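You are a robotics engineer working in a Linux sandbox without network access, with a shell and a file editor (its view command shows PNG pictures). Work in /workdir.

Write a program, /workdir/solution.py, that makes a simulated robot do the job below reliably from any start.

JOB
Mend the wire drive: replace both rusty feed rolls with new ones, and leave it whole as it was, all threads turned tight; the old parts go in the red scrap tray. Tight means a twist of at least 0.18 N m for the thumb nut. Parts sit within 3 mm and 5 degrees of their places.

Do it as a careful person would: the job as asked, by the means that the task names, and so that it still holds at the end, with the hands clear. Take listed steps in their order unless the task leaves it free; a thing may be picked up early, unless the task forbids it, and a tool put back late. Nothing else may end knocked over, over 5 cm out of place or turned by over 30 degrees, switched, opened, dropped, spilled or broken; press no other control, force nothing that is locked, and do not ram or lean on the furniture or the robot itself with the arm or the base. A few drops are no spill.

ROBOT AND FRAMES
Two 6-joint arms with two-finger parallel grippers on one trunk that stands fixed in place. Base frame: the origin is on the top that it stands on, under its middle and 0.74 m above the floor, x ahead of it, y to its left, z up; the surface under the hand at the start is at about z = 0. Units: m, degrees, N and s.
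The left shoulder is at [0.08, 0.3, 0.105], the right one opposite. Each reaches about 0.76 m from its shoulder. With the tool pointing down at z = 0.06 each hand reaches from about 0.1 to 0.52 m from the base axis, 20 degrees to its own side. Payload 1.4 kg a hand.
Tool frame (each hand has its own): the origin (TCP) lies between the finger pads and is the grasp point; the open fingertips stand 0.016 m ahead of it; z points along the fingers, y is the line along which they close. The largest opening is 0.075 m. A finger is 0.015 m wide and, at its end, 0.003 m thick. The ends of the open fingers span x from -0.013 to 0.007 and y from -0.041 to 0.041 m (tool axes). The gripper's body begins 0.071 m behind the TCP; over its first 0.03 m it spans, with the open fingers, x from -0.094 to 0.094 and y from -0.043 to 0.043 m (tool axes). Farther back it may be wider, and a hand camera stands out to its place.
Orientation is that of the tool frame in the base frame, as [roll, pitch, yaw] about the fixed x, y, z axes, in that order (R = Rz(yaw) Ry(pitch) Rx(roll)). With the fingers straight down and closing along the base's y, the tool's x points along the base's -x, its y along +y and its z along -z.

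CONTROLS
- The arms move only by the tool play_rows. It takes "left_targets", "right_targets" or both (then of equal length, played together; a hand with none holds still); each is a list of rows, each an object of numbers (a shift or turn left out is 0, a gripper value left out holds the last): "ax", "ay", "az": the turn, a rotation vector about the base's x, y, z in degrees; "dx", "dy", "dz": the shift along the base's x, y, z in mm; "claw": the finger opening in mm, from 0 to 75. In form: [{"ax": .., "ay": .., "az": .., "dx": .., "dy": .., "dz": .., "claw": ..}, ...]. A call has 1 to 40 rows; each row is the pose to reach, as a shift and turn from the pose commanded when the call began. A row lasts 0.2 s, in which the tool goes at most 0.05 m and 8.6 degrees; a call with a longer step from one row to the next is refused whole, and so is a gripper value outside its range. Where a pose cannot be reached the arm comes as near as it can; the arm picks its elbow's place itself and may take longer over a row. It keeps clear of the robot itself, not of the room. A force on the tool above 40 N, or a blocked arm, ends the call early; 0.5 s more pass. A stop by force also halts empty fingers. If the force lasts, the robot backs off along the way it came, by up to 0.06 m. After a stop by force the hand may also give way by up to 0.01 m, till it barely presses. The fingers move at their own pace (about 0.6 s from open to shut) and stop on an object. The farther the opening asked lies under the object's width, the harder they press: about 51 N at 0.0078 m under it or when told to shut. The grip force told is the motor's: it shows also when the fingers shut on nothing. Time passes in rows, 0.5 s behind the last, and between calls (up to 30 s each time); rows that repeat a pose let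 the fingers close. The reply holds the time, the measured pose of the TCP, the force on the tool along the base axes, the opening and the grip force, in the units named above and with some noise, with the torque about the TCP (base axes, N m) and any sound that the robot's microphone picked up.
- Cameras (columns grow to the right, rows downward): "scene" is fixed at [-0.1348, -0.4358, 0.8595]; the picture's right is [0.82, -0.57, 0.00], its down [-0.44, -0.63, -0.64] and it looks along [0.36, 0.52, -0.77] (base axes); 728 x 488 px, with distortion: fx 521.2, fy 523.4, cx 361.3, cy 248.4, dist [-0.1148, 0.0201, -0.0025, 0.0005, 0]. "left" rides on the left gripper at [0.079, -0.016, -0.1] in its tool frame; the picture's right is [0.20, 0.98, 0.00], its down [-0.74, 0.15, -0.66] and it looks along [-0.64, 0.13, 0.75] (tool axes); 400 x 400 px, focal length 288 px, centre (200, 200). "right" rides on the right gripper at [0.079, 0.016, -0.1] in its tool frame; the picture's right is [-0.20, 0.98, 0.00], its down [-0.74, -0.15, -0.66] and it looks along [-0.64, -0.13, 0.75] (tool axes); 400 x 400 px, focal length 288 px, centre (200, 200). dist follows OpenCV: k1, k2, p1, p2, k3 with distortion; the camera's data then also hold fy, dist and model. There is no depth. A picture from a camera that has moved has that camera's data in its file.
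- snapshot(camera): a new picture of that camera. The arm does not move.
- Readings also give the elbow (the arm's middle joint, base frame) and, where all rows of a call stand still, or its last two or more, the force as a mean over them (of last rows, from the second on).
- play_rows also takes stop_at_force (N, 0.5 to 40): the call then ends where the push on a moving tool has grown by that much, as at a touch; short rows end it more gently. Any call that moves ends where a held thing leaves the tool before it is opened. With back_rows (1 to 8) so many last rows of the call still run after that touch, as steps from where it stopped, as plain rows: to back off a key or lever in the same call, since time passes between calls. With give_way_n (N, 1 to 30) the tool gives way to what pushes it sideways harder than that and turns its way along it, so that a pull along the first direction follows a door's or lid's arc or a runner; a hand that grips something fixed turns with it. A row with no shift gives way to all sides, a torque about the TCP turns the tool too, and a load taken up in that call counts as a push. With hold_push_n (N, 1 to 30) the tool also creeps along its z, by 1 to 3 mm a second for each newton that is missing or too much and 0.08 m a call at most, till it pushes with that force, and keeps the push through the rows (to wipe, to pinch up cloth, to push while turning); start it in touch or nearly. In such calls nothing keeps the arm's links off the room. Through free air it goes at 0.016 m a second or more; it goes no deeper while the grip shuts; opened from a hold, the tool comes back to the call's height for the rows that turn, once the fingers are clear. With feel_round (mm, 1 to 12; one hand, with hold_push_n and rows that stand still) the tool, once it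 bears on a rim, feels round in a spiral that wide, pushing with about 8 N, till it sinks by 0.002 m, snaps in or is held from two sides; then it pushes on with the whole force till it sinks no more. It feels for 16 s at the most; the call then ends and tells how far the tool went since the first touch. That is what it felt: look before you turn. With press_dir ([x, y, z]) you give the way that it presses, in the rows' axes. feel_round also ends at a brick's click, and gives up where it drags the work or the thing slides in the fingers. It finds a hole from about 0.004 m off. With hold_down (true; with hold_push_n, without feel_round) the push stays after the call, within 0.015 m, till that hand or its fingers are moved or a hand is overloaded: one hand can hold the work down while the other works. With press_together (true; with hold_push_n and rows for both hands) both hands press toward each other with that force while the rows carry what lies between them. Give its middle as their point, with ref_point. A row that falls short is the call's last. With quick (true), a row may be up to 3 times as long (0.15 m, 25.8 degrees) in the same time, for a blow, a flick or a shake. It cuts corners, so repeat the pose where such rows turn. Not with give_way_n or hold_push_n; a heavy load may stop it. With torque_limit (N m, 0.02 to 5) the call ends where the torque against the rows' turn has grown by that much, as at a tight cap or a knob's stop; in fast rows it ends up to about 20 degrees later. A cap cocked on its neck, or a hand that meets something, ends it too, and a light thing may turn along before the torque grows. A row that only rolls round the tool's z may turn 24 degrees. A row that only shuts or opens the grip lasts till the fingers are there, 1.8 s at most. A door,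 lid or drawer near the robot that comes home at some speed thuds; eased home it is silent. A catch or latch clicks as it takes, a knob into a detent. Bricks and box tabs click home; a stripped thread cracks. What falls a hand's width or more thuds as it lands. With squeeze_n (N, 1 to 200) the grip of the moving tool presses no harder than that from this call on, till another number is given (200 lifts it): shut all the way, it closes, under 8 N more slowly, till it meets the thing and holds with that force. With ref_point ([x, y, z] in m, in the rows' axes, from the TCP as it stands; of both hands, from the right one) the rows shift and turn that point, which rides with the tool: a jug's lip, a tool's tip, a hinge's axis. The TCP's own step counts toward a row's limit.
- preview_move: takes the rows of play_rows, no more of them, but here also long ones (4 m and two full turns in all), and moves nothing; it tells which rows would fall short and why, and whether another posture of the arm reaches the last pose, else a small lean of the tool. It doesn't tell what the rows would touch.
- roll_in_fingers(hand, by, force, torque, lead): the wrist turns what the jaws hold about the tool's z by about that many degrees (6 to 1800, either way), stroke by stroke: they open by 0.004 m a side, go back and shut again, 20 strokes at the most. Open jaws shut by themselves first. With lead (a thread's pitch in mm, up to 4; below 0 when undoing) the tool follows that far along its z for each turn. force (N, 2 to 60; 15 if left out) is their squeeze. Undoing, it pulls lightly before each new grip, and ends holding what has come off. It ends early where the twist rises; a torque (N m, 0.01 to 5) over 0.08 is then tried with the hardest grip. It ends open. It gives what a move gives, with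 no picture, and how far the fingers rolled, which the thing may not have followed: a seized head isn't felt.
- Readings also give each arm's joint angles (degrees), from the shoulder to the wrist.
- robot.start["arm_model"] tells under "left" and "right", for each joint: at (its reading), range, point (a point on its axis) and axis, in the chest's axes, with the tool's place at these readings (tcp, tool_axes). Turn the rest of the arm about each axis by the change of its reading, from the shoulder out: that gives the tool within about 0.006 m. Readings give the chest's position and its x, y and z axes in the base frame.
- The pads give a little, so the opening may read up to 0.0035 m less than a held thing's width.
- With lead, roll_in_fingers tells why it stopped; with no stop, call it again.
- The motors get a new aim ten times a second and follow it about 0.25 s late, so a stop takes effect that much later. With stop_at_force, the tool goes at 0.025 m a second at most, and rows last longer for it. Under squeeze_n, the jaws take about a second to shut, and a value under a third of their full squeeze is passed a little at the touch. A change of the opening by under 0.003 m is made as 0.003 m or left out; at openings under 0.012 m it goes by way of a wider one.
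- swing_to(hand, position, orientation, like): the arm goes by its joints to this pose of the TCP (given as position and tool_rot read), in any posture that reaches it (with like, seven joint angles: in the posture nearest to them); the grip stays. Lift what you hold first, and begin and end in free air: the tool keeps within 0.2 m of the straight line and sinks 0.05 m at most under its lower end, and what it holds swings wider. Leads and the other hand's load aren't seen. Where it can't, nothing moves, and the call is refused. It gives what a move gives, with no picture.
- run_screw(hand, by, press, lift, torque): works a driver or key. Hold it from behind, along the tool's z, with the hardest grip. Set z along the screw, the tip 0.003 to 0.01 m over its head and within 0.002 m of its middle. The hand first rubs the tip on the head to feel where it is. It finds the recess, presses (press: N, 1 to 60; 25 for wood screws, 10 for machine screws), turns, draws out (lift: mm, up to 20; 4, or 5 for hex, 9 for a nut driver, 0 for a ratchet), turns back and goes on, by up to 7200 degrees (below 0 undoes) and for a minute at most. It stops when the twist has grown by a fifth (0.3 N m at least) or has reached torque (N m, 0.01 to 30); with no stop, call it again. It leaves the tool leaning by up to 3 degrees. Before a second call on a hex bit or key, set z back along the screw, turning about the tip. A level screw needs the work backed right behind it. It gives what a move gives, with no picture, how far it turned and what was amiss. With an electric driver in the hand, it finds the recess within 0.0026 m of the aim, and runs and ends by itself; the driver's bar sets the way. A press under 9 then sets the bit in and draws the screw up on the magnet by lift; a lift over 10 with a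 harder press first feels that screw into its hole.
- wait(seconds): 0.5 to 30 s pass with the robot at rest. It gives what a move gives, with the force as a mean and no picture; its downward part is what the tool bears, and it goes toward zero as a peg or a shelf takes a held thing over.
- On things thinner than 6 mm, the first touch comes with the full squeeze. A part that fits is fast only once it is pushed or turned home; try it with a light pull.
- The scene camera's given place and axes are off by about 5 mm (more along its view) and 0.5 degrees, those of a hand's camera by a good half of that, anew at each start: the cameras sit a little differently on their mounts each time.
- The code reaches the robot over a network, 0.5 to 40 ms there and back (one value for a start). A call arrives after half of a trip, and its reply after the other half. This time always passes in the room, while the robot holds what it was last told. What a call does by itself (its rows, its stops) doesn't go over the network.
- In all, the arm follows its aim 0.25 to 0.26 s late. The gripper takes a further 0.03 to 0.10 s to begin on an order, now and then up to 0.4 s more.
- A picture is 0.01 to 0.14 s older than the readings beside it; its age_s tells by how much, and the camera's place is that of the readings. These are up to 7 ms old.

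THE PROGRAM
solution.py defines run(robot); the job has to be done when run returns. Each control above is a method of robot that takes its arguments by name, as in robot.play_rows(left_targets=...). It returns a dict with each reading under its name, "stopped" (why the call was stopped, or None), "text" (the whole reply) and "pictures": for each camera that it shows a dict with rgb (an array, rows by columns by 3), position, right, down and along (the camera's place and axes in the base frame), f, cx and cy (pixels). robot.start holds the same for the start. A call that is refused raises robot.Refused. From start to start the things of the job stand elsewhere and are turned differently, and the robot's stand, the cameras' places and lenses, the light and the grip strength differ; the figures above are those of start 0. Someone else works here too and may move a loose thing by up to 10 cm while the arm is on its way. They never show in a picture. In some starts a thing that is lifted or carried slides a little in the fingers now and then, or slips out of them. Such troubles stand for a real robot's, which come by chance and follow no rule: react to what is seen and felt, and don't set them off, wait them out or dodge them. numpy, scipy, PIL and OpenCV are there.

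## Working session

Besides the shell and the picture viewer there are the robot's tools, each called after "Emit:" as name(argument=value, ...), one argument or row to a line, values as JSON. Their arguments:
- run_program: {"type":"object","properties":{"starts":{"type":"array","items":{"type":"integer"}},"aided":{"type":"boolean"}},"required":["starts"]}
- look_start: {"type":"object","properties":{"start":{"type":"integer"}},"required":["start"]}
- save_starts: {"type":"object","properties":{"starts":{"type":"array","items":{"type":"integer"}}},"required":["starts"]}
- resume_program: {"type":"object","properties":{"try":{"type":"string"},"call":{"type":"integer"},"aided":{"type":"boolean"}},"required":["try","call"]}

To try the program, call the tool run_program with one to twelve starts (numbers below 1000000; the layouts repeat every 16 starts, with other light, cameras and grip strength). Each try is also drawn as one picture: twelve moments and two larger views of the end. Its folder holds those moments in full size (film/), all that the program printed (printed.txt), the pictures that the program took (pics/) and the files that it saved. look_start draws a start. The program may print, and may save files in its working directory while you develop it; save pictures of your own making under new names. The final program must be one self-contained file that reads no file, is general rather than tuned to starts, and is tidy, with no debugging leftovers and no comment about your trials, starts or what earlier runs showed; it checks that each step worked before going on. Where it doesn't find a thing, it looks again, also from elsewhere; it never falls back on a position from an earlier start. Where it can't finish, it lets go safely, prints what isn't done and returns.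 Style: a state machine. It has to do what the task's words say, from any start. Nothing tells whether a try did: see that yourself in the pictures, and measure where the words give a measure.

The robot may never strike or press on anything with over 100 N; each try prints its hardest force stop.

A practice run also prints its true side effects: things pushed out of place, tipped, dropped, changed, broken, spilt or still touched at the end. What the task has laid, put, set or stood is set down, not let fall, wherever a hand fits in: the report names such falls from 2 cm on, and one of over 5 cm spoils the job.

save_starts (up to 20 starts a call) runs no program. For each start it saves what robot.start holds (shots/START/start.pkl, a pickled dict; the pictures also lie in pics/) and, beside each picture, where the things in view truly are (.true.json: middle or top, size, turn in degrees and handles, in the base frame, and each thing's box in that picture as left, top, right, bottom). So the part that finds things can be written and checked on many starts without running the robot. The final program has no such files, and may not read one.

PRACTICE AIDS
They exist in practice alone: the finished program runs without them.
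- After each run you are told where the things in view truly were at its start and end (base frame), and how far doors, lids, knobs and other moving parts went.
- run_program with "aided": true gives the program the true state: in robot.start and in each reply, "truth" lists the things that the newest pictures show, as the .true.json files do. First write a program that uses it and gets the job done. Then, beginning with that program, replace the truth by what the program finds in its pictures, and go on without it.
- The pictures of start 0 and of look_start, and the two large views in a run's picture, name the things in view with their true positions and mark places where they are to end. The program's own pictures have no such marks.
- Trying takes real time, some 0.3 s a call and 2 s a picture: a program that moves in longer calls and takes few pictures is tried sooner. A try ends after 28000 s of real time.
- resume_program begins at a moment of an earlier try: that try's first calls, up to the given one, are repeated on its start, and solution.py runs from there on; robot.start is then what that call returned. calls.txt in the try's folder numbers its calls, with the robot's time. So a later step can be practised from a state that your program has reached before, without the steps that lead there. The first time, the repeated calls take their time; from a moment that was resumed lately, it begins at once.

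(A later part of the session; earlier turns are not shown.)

Emit:
run_program(
  starts=[516,517,518,519,520,521,522,523,524,525,526,527],
  aided=false,
)

```text
start 516: the program ran to its end; ended at 1183 s after 743 calls; force stops 0; side effects: none; picture: runs/070_start516/film.png
truly, at the start (base frame, m): new feed roll middle [0.213, -0.101, 0.006], turned 35.0 degrees; new feed roll middle [0.172, -0.007, 0.006], turned 85.0 degrees; roll guard middle [0.238, 0.05, 0.111], turned -90.0 degrees; rusty feed roll middle [0.254, 0.083, 0.096], turned -90.0 degrees; rusty feed roll middle [0.254, 0.017, 0.096], turned -90.0 degrees; scrap top [0.32, 0.35, 0.004], turned -90.0 degrees; red scrap tray middle [0.32, 0.35, 0.015], turned -90.0 degrees; peg board middle [0.25, -0.22, 0.01], turned -90.0 degrees; leaflet middle [0.55, -0.02, 0.133], turned -99.0 degrees
truly, at the end (base frame, m): new feed roll middle [0.254, 0.017, 0.096], turned 42.0 degrees; new feed roll middle [0.254, 0.083, 0.096], turned -32.0 degrees; roll guard middle [0.238, 0.05, 0.111], turned -90.0 degrees; rusty feed roll middle [0.327, 0.328, 0.01], turned -90.0 degrees; rusty feed roll middle [0.319, 0.381, 0.01], turned 87.0 degrees; scrap top [0.32, 0.35, 0.004], turned -90.0 degrees; red scrap tray middle [0.32, 0.35, 0.015], turned -90.0 degrees; peg board middle [0.25, -0.22, 0.01], turned -90.0 degrees
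SCRAP_ROLL: stopped in row 6 (left hand): the held thing left the tool; the commanded pose is now the measured one
NUT_ON: the thumb nut is not where it was
done: rusty rolls in the tray, 2 of 2
done: new rolls on their shafts, 2 of 2
done: thumb nuts tight, 2 of 2
done: guard clicked home, 1 of 1

start 517: the program ran to its end; ended at 1041 s after 661 calls; force stops 0; side effects: none; picture: runs/070_start517/film.png
truly, at the start (base frame, m): new feed roll middle [0.274, -0.376, 0.006], turned -124.0 degrees; new feed roll middle [0.457, -0.363, 0.014], turned -132.0 degrees; thumb nut middle [0.304, -0.067, 0.111], turned -90.0 degrees; thumb nut middle [0.304, -0.133, 0.111], turned -90.0 degrees; roll guard middle [0.288, -0.1, 0.111], turned -90.0 degrees; rusty feed roll middle [0.304, -0.067, 0.096], turned -90.0 degrees; rusty feed roll middle [0.304, -0.133, 0.096], turned -90.0 degrees; scrap top [0.37, 0.2, 0.004], turned -90.0 degrees; peg board middle [0.409, -0.344, 0.01], turned -83.0 degrees; red scrap tray middle [0.37, 0.2, 0.015], turned -90.0 degrees; leaflet middle [0.609, 0.008, 0.133], turned -72.0 degrees
truly, at the end (base frame, m): new feed roll middle [0.304, -0.067, 0.096], turned -16.0 degrees; new feed roll middle [0.304, -0.133, 0.096], turned -59.0 degrees; thumb nut middle [0.304, -0.133, 0.11], turned 20.0 degrees; thumb nut middle [0.304, -0.067, 0.11], turned 31.0 degrees; roll guard middle [0.288, -0.1, 0.111], turned -90.0 degrees; rusty feed roll middle [0.37, 0.171, 0.01], turned -11.0 degrees; rusty feed roll middle [0.369, 0.231, 0.01], turned -79.0 degrees; scrap top [0.37, 0.2, 0.004], turned -90.0 degrees; peg board middle [0.409, -0.344, 0.01], turned -83.0 degrees; red scrap tray middle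 [0.37, 0.2, 0.015], turned -90.0 degrees
done: rusty rolls in the tray, 2 of 2
done: new rolls on their shafts, 2 of 2
done: thumb nuts tight, 2 of 2
done: guard clicked home, 1 of 1

start 518: the program ran to its end; ended at 1074 s after 699 calls; force stops 0; side effects: none; picture: runs/070_start518/film.png
truly, at the start (base frame, m): new feed roll middle [0.21, -0.126, 0.006], turned -48.0 degrees; new feed roll middle [0.46, -0.191, 0.006], turned -32.0 degrees; roll guard middle [0.288, -0.1, 0.111], turned -90.0 degrees; scrap top [0.37, 0.2, 0.004], turned -90.0 degrees; red scrap tray middle [0.37, 0.2, 0.015], turned -90.0 degrees; peg board middle [0.3, -0.37, 0.01], turned -90.0 degrees; leaflet middle [0.671, -0.204, 0.133], turned -86.0 degrees
truly, at the end (base frame, m): roll guard middle [0.288, -0.1, 0.111], turned -90.0 degrees; rusty feed roll middle [0.369, 0.172, 0.01], turned -80.0 degrees; rusty feed roll middle [0.369, 0.232, 0.01], turned -89.0 degrees; scrap top [0.37, 0.2, 0.004], turned -90.0 degrees; peg board middle [0.3, -0.37, 0.01], turned -90.0 degrees; red scrap tray middle [0.37, 0.2, 0.015], turned -90.0 degrees
ROLL_ON: there is less room round the new roll than it seemed
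ROLL_ON: stopped in row 7 (right hand): the held thing left the tool; the commanded pose is now the measured one
NUT_ON: the thumb nut is not where it was
done: rusty rolls in the tray, 2 of 2
done: new rolls on their shafts, 2 of 2
done: thumb nuts tight, 2 of 2
done: guard clicked home, 1 of 1

start 519: the program ran to its end; ended at 1034 s after 648 calls; force stops 0; side effects: none; picture: runs/070_start519/film.png
truly, at the start (base frame, m): new feed roll middle [0.236, -0.023, 0.006], turned 72.0 degrees; new feed roll middle [0.114, -0.113, 0.006], turned 166.0 degrees; roll guard middle [0.288, 0.1, 0.111], turned -90.0 degrees; scrap top [0.37, 0.4, 0.004], turned -90.0 degrees; red scrap tray middle [0.37, 0.4, 0.015], turned -90.0 degrees; peg board middle [0.3, -0.17, 0.01], turned -90.0 degrees; leaflet middle [0.622, 0.18, 0.133], turned -76.0 degrees
truly, at the end (base frame, m): roll guard middle [0.288, 0.1, 0.111], turned -90.0 degrees; rusty feed roll middle [0.368, 0.37, 0.01], turned 29.0 degrees; rusty feed roll middle [0.371, 0.426, 0.01], turned 71.0 degrees; scrap top [0.37, 0.4, 0.004], turned -90.0 degrees; red scrap tray middle [0.37, 0.4, 0.015], turned -90.0 degrees; peg board middle [0.3, -0.17, 0.01], turned -90.0 degrees
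FIND_PARTS: there is no free way for the left hand
done: rusty rolls in the tray, 2 of 2
done: new rolls on their shafts, 2 of 2
done: thumb nuts tight, 2 of 2
done: guard clicked home, 1 of 1

start 520: the program ran to its end; ended at 986 s after 667 calls; force stops 0; side effects: none; picture: runs/070_start520/film.png
truly, at the start (base frame, m): new feed roll middle [0.297, -0.144, 0.006], turned -52.0 degrees; new feed roll middle [0.086, -0.119, 0.006], turned 172.0 degrees; roll guard middle [0.188, 0.0, 0.111], turned -90.0 degrees; scrap top [0.27, 0.3, 0.004], turned -90.0 degrees; red scrap tray middle [0.27, 0.3, 0.015], turned -90.0 degrees; peg board middle [0.2, -0.27, 0.01], turned -90.0 degrees; leaflet middle [0.552, 0.015, 0.133], turned -94.0 degrees
truly, at the end (base frame, m): roll guard middle [0.188, 0.0, 0.111], turned -90.0 degrees; rusty feed roll middle [0.267, 0.271, 0.01], turned 39.0 degrees; rusty feed roll middle [0.269, 0.329, 0.01], turned 40.0 degrees; scrap top [0.27, 0.3, 0.004], turned -90.0 degrees; red scrap tray middle [0.27, 0.3, 0.015], turned -90.0 degrees; peg board middle [0.2, -0.27, 0.01], turned -90.0 degrees
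done: rusty rolls in the tray, 2 of 2
done: new rolls on their shafts, 2 of 2
done: thumb nuts tight, 2 of 2
done: guard clicked home, 1 of 1

start 521: the program ran to its end; ended at 974 s after 647 calls; force stops 0; side effects: none; picture: runs/070_start521/film.png
truly, at the start (base frame, m): new feed roll middle [0.363, -0.272, 0.006], turned 119.0 degrees; new feed roll middle [0.242, -0.208, 0.018], turned 42.0 degrees; roll guard middle [0.288, -0.05, 0.111], turned -90.0 degrees; scrap top [0.37, 0.25, 0.004], turned -90.0 degrees; red scrap tray middle [0.37, 0.25, 0.015], turned -90.0 degrees; peg board middle [0.189, -0.23, 0.01], turned -124.0 degrees; leaflet middle [0.642, -0.156, 0.133], turned -87.0 degrees
truly, at the end (base frame, m): roll guard middle [0.288, -0.05, 0.111], turned -90.0 degrees; rusty feed roll middle [0.37, 0.22, 0.01], turned -15.0 degrees; rusty feed roll middle [0.372, 0.279, 0.01], turned -19.0 degrees; scrap top [0.37, 0.25, 0.004], turned -90.0 degrees; red scrap tray middle [0.37, 0.25, 0.015], turned -90.0 degrees; peg board middle [0.189, -0.23, 0.01], turned -124.0 degrees
done: rusty rolls in the tray, 2 of 2
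done: new rolls on their shafts, 2 of 2
done: thumb nuts tight, 2 of 2
done: guard clicked home, 1 of 1

start 522: the program ran to its end; ended at 1091 s after 704 calls; force stops 0; side effects: none; picture: runs/070_start522/film.png
truly, at the start (base frame, m): new feed roll middle [0.183, -0.173, 0.006], turned -104.0 degrees; new feed roll middle [0.427, -0.313, 0.006], turned 27.0 degrees; roll guard middle [0.288, -0.1, 0.111], turned -90.0 degrees; scrap top [0.37, 0.2, 0.004], turned -90.0 degrees; red scrap tray middle [0.37, 0.2, 0.015], turned -90.0 degrees; peg board middle [0.3, -0.37, 0.01], turned -90.0 degrees; leaflet middle [0.617, -0.047, 0.133], turned -93.0 degrees
truly, at the end (base frame, m): roll guard middle [0.288, -0.1, 0.111], turned -90.0 degrees; rusty feed roll middle [0.371, 0.167, 0.01], turned -60.0 degrees; rusty feed roll middle [0.371, 0.234, 0.01], turned 20.0 degrees; scrap top [0.37, 0.2, 0.004], turned -90.0 degrees; peg board middle [0.3, -0.37, 0.01], turned -90.0 degrees; red scrap tray middle [0.37, 0.2, 0.015], turned -90.0 degrees
SCRAP_ROLL: the rusty roll is not where it was
GUARD_ON: the guard is not where it was
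done: rusty rolls in the tray, 2 of 2
done: new rolls on their shafts, 2 of 2
done: thumb nuts tight, 2 of 2
done: guard clicked home, 1 of 1

start 523: the program ran to its end; ended at 996 s after 657 calls; force stops 0; side effects: none; picture: runs/070_start523/film.png
truly, at the start (base frame, m): new feed roll middle [0.114, -0.105, 0.006], turned 7.0 degrees; roll guard middle [0.188, 0.1, 0.111], turned -90.0 degrees; scrap top [0.27, 0.4, 0.004], turned -90.0 degrees; red scrap tray middle [0.27, 0.4, 0.015], turned -90.0 degrees; peg board middle [0.2, -0.17, 0.01], turned -90.0 degrees; leaflet middle [0.54, 0.025, 0.133], turned -82.0 degrees
truly, at the end (base frame, m): roll guard middle [0.188, 0.1, 0.111], turned -90.0 degrees; rusty feed roll middle [0.27, 0.37, 0.01], turned 30.0 degrees; rusty feed roll middle [0.27, 0.428, 0.01], turned 61.0 degrees; scrap top [0.27, 0.4, 0.004], turned -90.0 degrees; red scrap tray middle [0.27, 0.4, 0.015], turned -90.0 degrees; peg board middle [0.2, -0.17, 0.01], turned -90.0 degrees
done: rusty rolls in the tray, 2 of 2
done: new rolls on their shafts, 2 of 2
done: thumb nuts tight, 2 of 2
done: guard clicked home, 1 of 1

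start 524: the program ran to its end; ended at 1016 s after 664 calls; force stops 0; side effects: none; picture: runs/070_start524/film.png
truly, at the start (base frame, m): new feed roll middle [0.221, -0.29, 0.006], turned 75.0 degrees; new feed roll middle [0.285, -0.234, 0.006], turned 87.0 degrees; roll guard middle [0.288, -0.1, 0.111], turned -90.0 degrees; rusty feed roll middle [0.304, -0.067, 0.096], turned -90.0 degrees; rusty feed roll middle [0.304, -0.133, 0.096], turned -90.0 degrees; scrap top [0.37, 0.2, 0.004], turned -90.0 degrees; red scrap tray middle [0.37, 0.2, 0.015], turned -90.0 degrees; peg board middle [0.3, -0.37, 0.01], turned -90.0 degrees; leaflet middle [0.656, -0.046, 0.133], turned -91.0 degrees
truly, at the end (base frame, m): new feed roll middle [0.304, -0.133, 0.096], turned -167.0 degrees; new feed roll middle [0.304, -0.067, 0.096], turned 79.0 degrees; roll guard middle [0.288, -0.1, 0.111], turned -90.0 degrees; rusty feed roll middle [0.371, 0.168, 0.01], turned -60.0 degrees; rusty feed roll middle [0.37, 0.23, 0.01], turned -100.0 degrees; scrap top [0.37, 0.2, 0.004], turned -90.0 degrees; peg board middle [0.3, -0.37, 0.01], turned -90.0 degrees; red scrap tray middle [0.37, 0.2, 0.015], turned -90.0 degrees
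done: rusty rolls in the tray, 2 of 2
done: new rolls on their shafts, 2 of 2
done: thumb nuts tight, 2 of 2
done: guard clicked home, 1 of 1

start 525: the program ran to its end; ended at 982 s after 631 calls; force stops 0; side effects: none; picture: runs/070_start525/film.png
truly, at the start (base frame, m): new feed roll middle [0.357, -0.3, 0.018], turned -49.0 degrees; new feed roll middle [0.393, -0.416, 0.006], turned -117.0 degrees; roll guard middle [0.288, -0.1, 0.111], turned -90.0 degrees; rusty feed roll middle [0.304, -0.067, 0.096], turned -90.0 degrees; rusty feed roll middle [0.304, -0.133, 0.096], turned -90.0 degrees; scrap top [0.37, 0.2, 0.004], turned -90.0 degrees; peg board middle [0.322, -0.291, 0.01], turned -130.0 degrees; red scrap tray middle [0.37, 0.2, 0.015], turned -90.0 degrees; leaflet middle [0.629, -0.021, 0.133], turned -88.0 degrees
truly, at the end (base frame, m): new feed roll middle [0.304, -0.067, 0.096], turned 51.0 degrees; new feed roll middle [0.304, -0.133, 0.096], turned -29.0 degrees; roll guard middle [0.288, -0.1, 0.111], turned -90.0 degrees; rusty feed roll middle [0.368, 0.171, 0.01], turned -11.0 degrees; rusty feed roll middle [0.373, 0.237, 0.01], turned 20.0 degrees; scrap top [0.37, 0.2, 0.004], turned -90.0 degrees; peg board middle [0.322, -0.291, 0.01], turned -130.0 degrees; red scrap tray middle [0.37, 0.2, 0.015], turned -90.0 degrees
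done: rusty rolls in the tray, 2 of 2
done: new rolls on their shafts, 2 of 2
done: thumb nuts tight, 2 of 2
done: guard clicked home, 1 of 1

start 526: the program ran to its end; ended at 1048 s after 685 calls; force stops 0; side effects: none; picture: runs/070_start526/film.png
truly, at the start (base frame, m): new feed roll middle [0.185, -0.064, 0.006], turned -102.0 degrees; new feed roll middle [0.335, -0.149, 0.006], turned 142.0 degrees; roll guard middle [0.288, 0.0, 0.111], turned -90.0 degrees; rusty feed roll middle [0.304, 0.033, 0.096], turned -90.0 degrees; rusty feed roll middle [0.304, -0.033, 0.096], turned -90.0 degrees; scrap top [0.37, 0.3, 0.004], turned -90.0 degrees; red scrap tray middle [0.37, 0.3, 0.015], turned -90.0 degrees; peg board middle [0.3, -0.27, 0.01], turned -90.0 degrees; leaflet middle [0.622, -0.102, 0.133], turned -83.0 degrees
truly, at the end (base frame, m): new feed roll middle [0.304, -0.033, 0.096], turned 125.0 degrees; roll guard middle [0.288, 0.0, 0.111], turned -90.0 degrees; rusty feed roll middle [0.368, 0.271, 0.01], turned -11.0 degrees; rusty feed roll middle [0.368, 0.332, 0.01], turned -70.0 degrees; scrap top [0.37, 0.3, 0.004], turned -90.0 degrees; red scrap tray middle [0.37, 0.3, 0.015], turned -90.0 degrees; peg board middle [0.3, -0.27, 0.01], turned -90.0 degrees
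done: rusty rolls in the tray, 2 of 2
done: new rolls on their shafts, 2 of 2
done: thumb nuts tight, 2 of 2
done: guard clicked home, 1 of 1

start 527: the program ran to its end; ended at 1040 s after 682 calls; force stops 0; side effects: none; picture: runs/070_start527/film.png
truly, at the start (base frame, m): new feed roll middle [0.418, -0.259, 0.006], turned -73.0 degrees; new feed roll middle [0.118, -0.153, 0.006], turned -52.0 degrees; roll guard middle [0.288, 0.0, 0.111], turned -90.0 degrees; scrap top [0.37, 0.3, 0.004], turned -90.0 degrees; red scrap tray middle [0.37, 0.3, 0.015], turned -90.0 degrees; peg board middle [0.3, -0.27, 0.01], turned -90.0 degrees; leaflet middle [0.66, -0.102, 0.133], turned -90.0 degrees
truly, at the end (base frame, m): roll guard middle [0.288, 0.0, 0.111], turned -90.0 degrees; rusty feed roll middle [0.368, 0.27, 0.01], turned -12.0 degrees; rusty feed roll middle [0.369, 0.329, 0.01], turned -22.0 degrees; scrap top [0.37, 0.3, 0.004], turned -90.0 degrees; red scrap tray middle [0.37, 0.3, 0.015], turned -90.0 degrees; peg board middle [0.3, -0.27, 0.01], turned -90.0 degrees
ROLL_ON: the new roll is not where it was
done: rusty rolls in the tray, 2 of 2
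done: new rolls on their shafts, 2 of 2
done: thumb nuts tight, 2 of 2
done: guard clicked home, 1 of 1
```

```bash
cd /workdir; python3 - <<'E'
import os,glob
from PIL import Image, ImageDraw
ds=sorted(glob.glob('runs/069_*')+glob.glob('runs/070_*'))
W=300; M=Image.new('RGB',(6*W,4*W))
for i,d in enumerate(ds):
    p=sorted(f for f in os.listdir(d+'/pics') if f.endswith('png'))
    n=[int(f.split('_')[0]) for f in p]
    k=max(j for j in range(len(n)-1) if n[j+1]-n[j]>38)
    im=Image.open(d+'/pics/'+p[k-1]).convert('RGB').crop((50,0,350,300))
    ImageDraw.Draw(im).text((4,4),d[-3:]+' '+p[k-1],fill=(255,255,0)); M.paste(im,((i%6)*W,(i//6)*W))
M.save('/tmp/ends.png')
E
cmp solution.py dev/solution_clean_069.py && cmp solution.py runs/070_start527/solution.py && echo same; grep -n -i "open(\|pickle\|truth\|trial\|DBG\|TODO" solution.py | head
```

```text
same
```

View /tmp/ends.png

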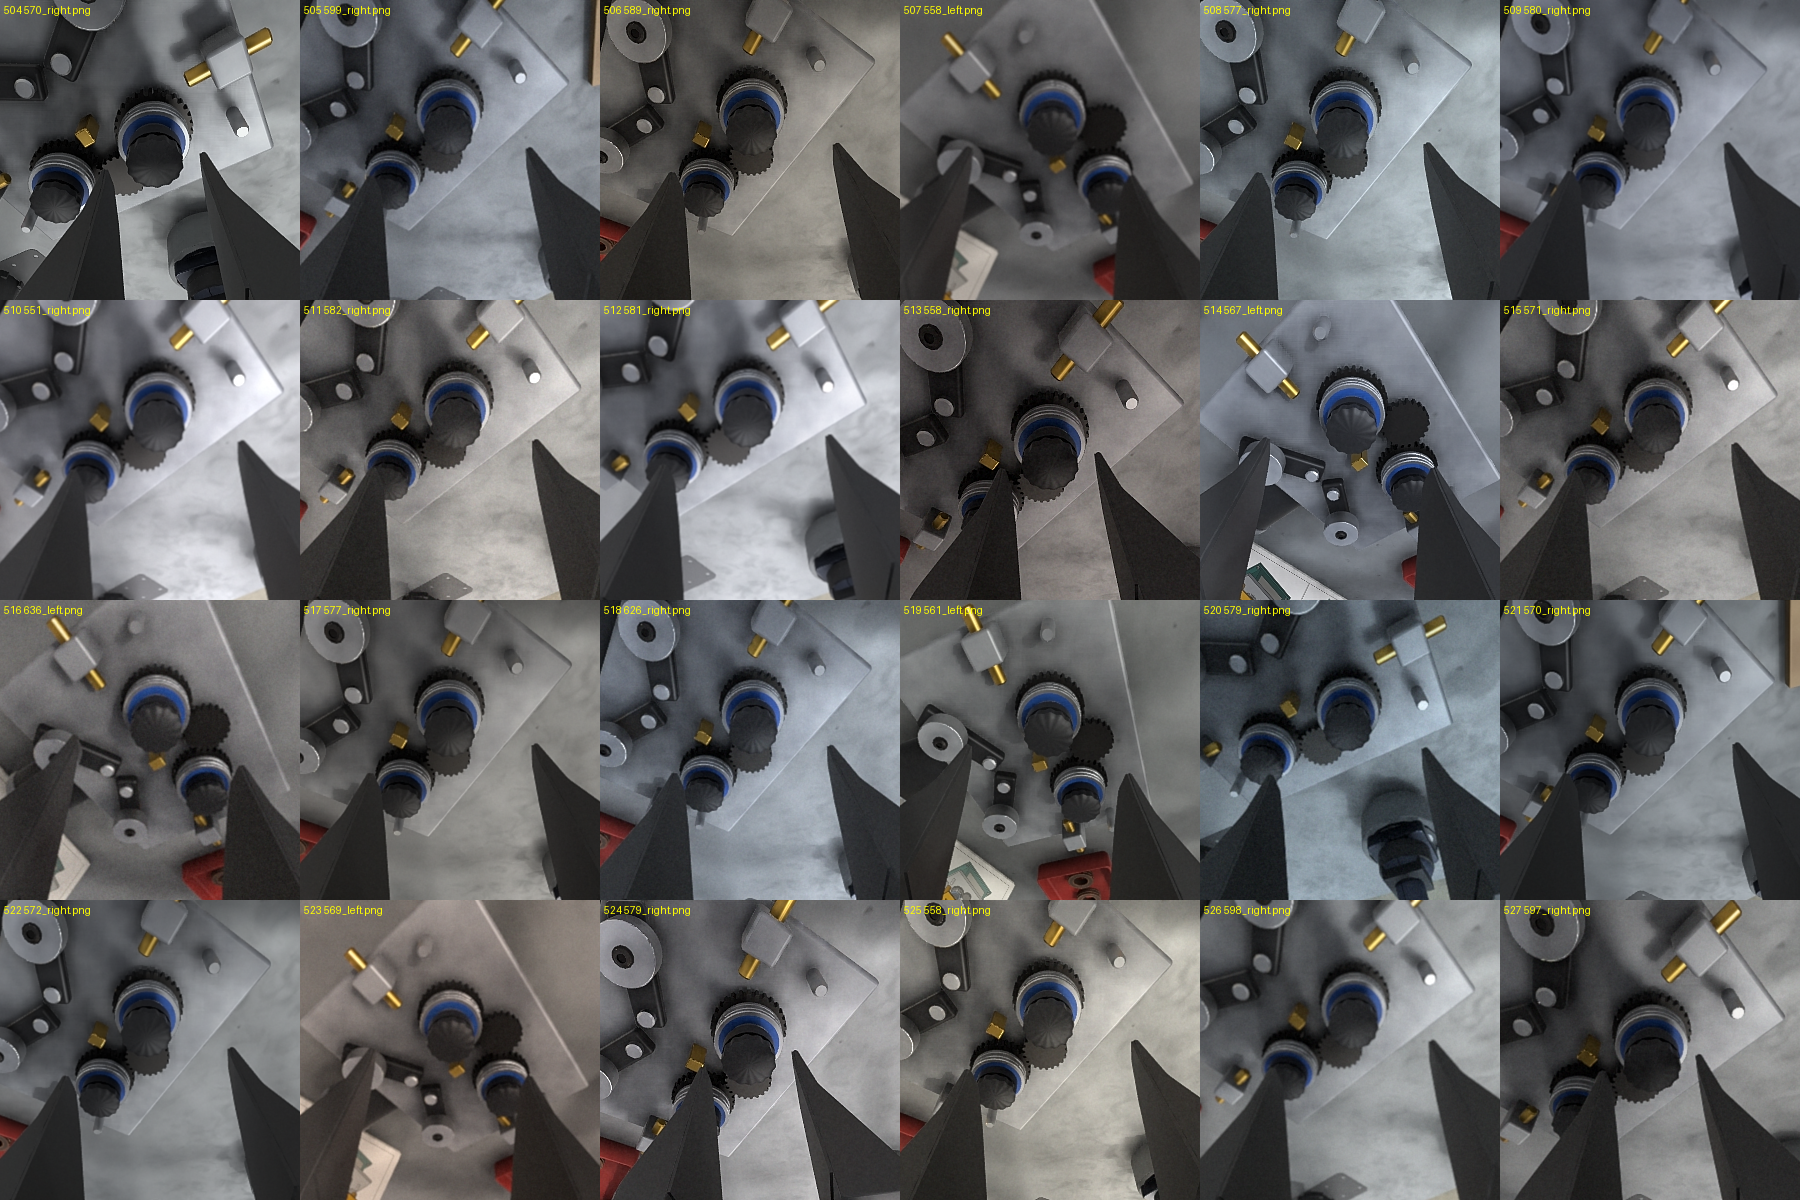

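View /workdir/runs/070_start516/film.png

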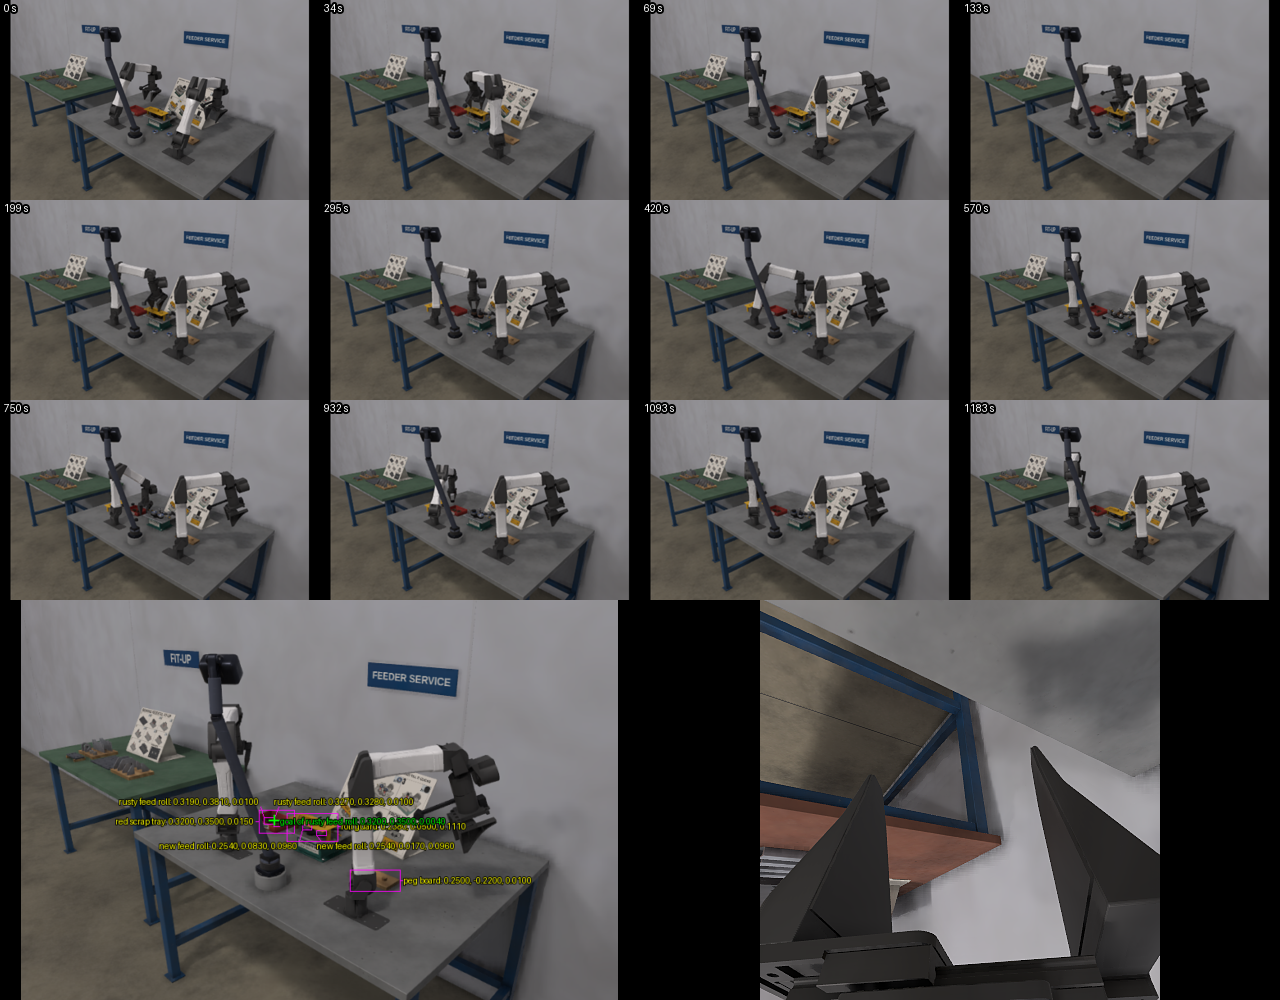

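View /workdir/runs/070_start518/film.png

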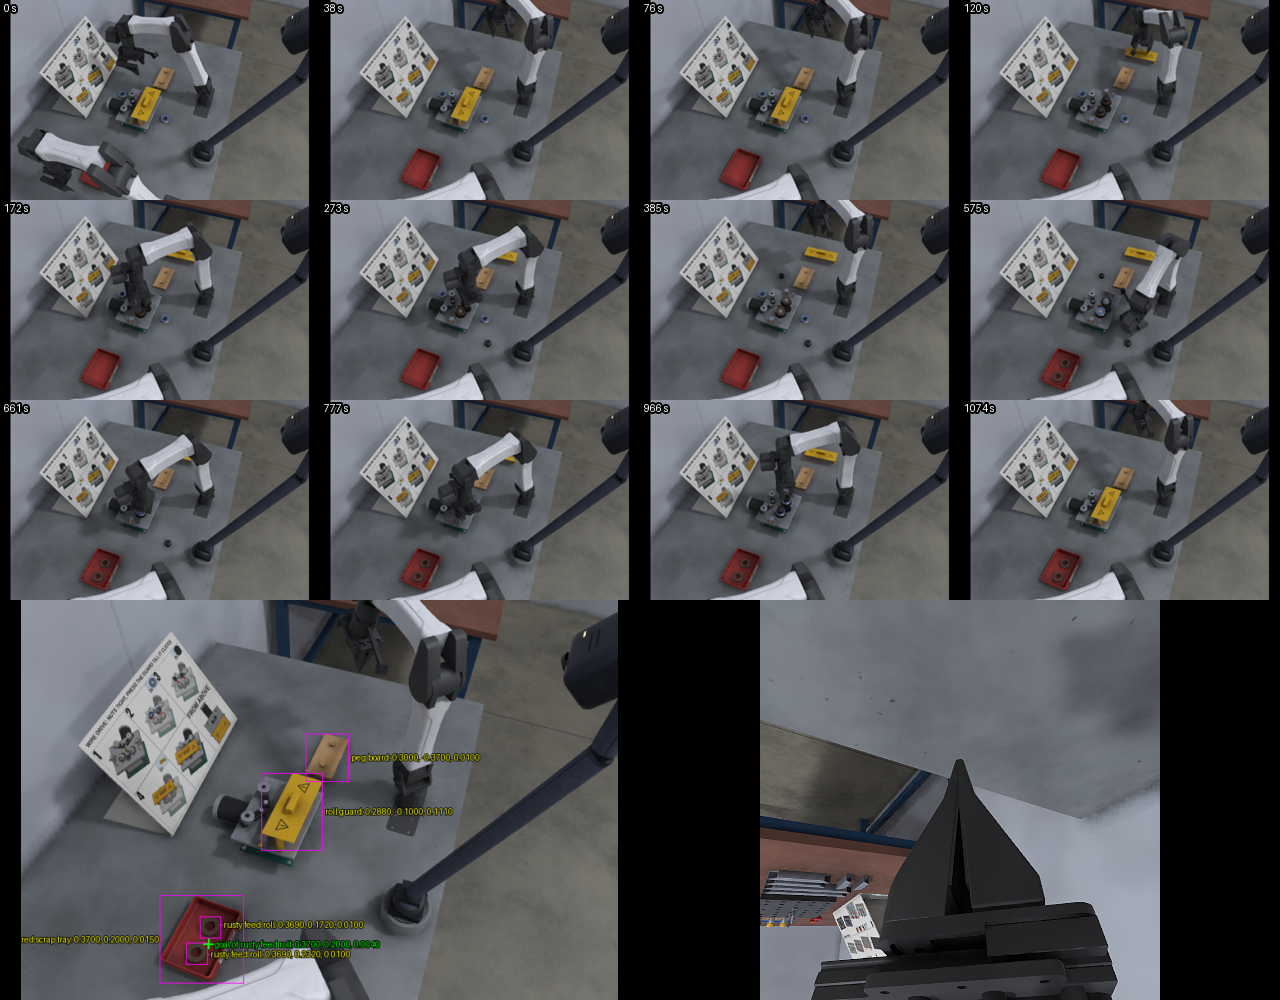

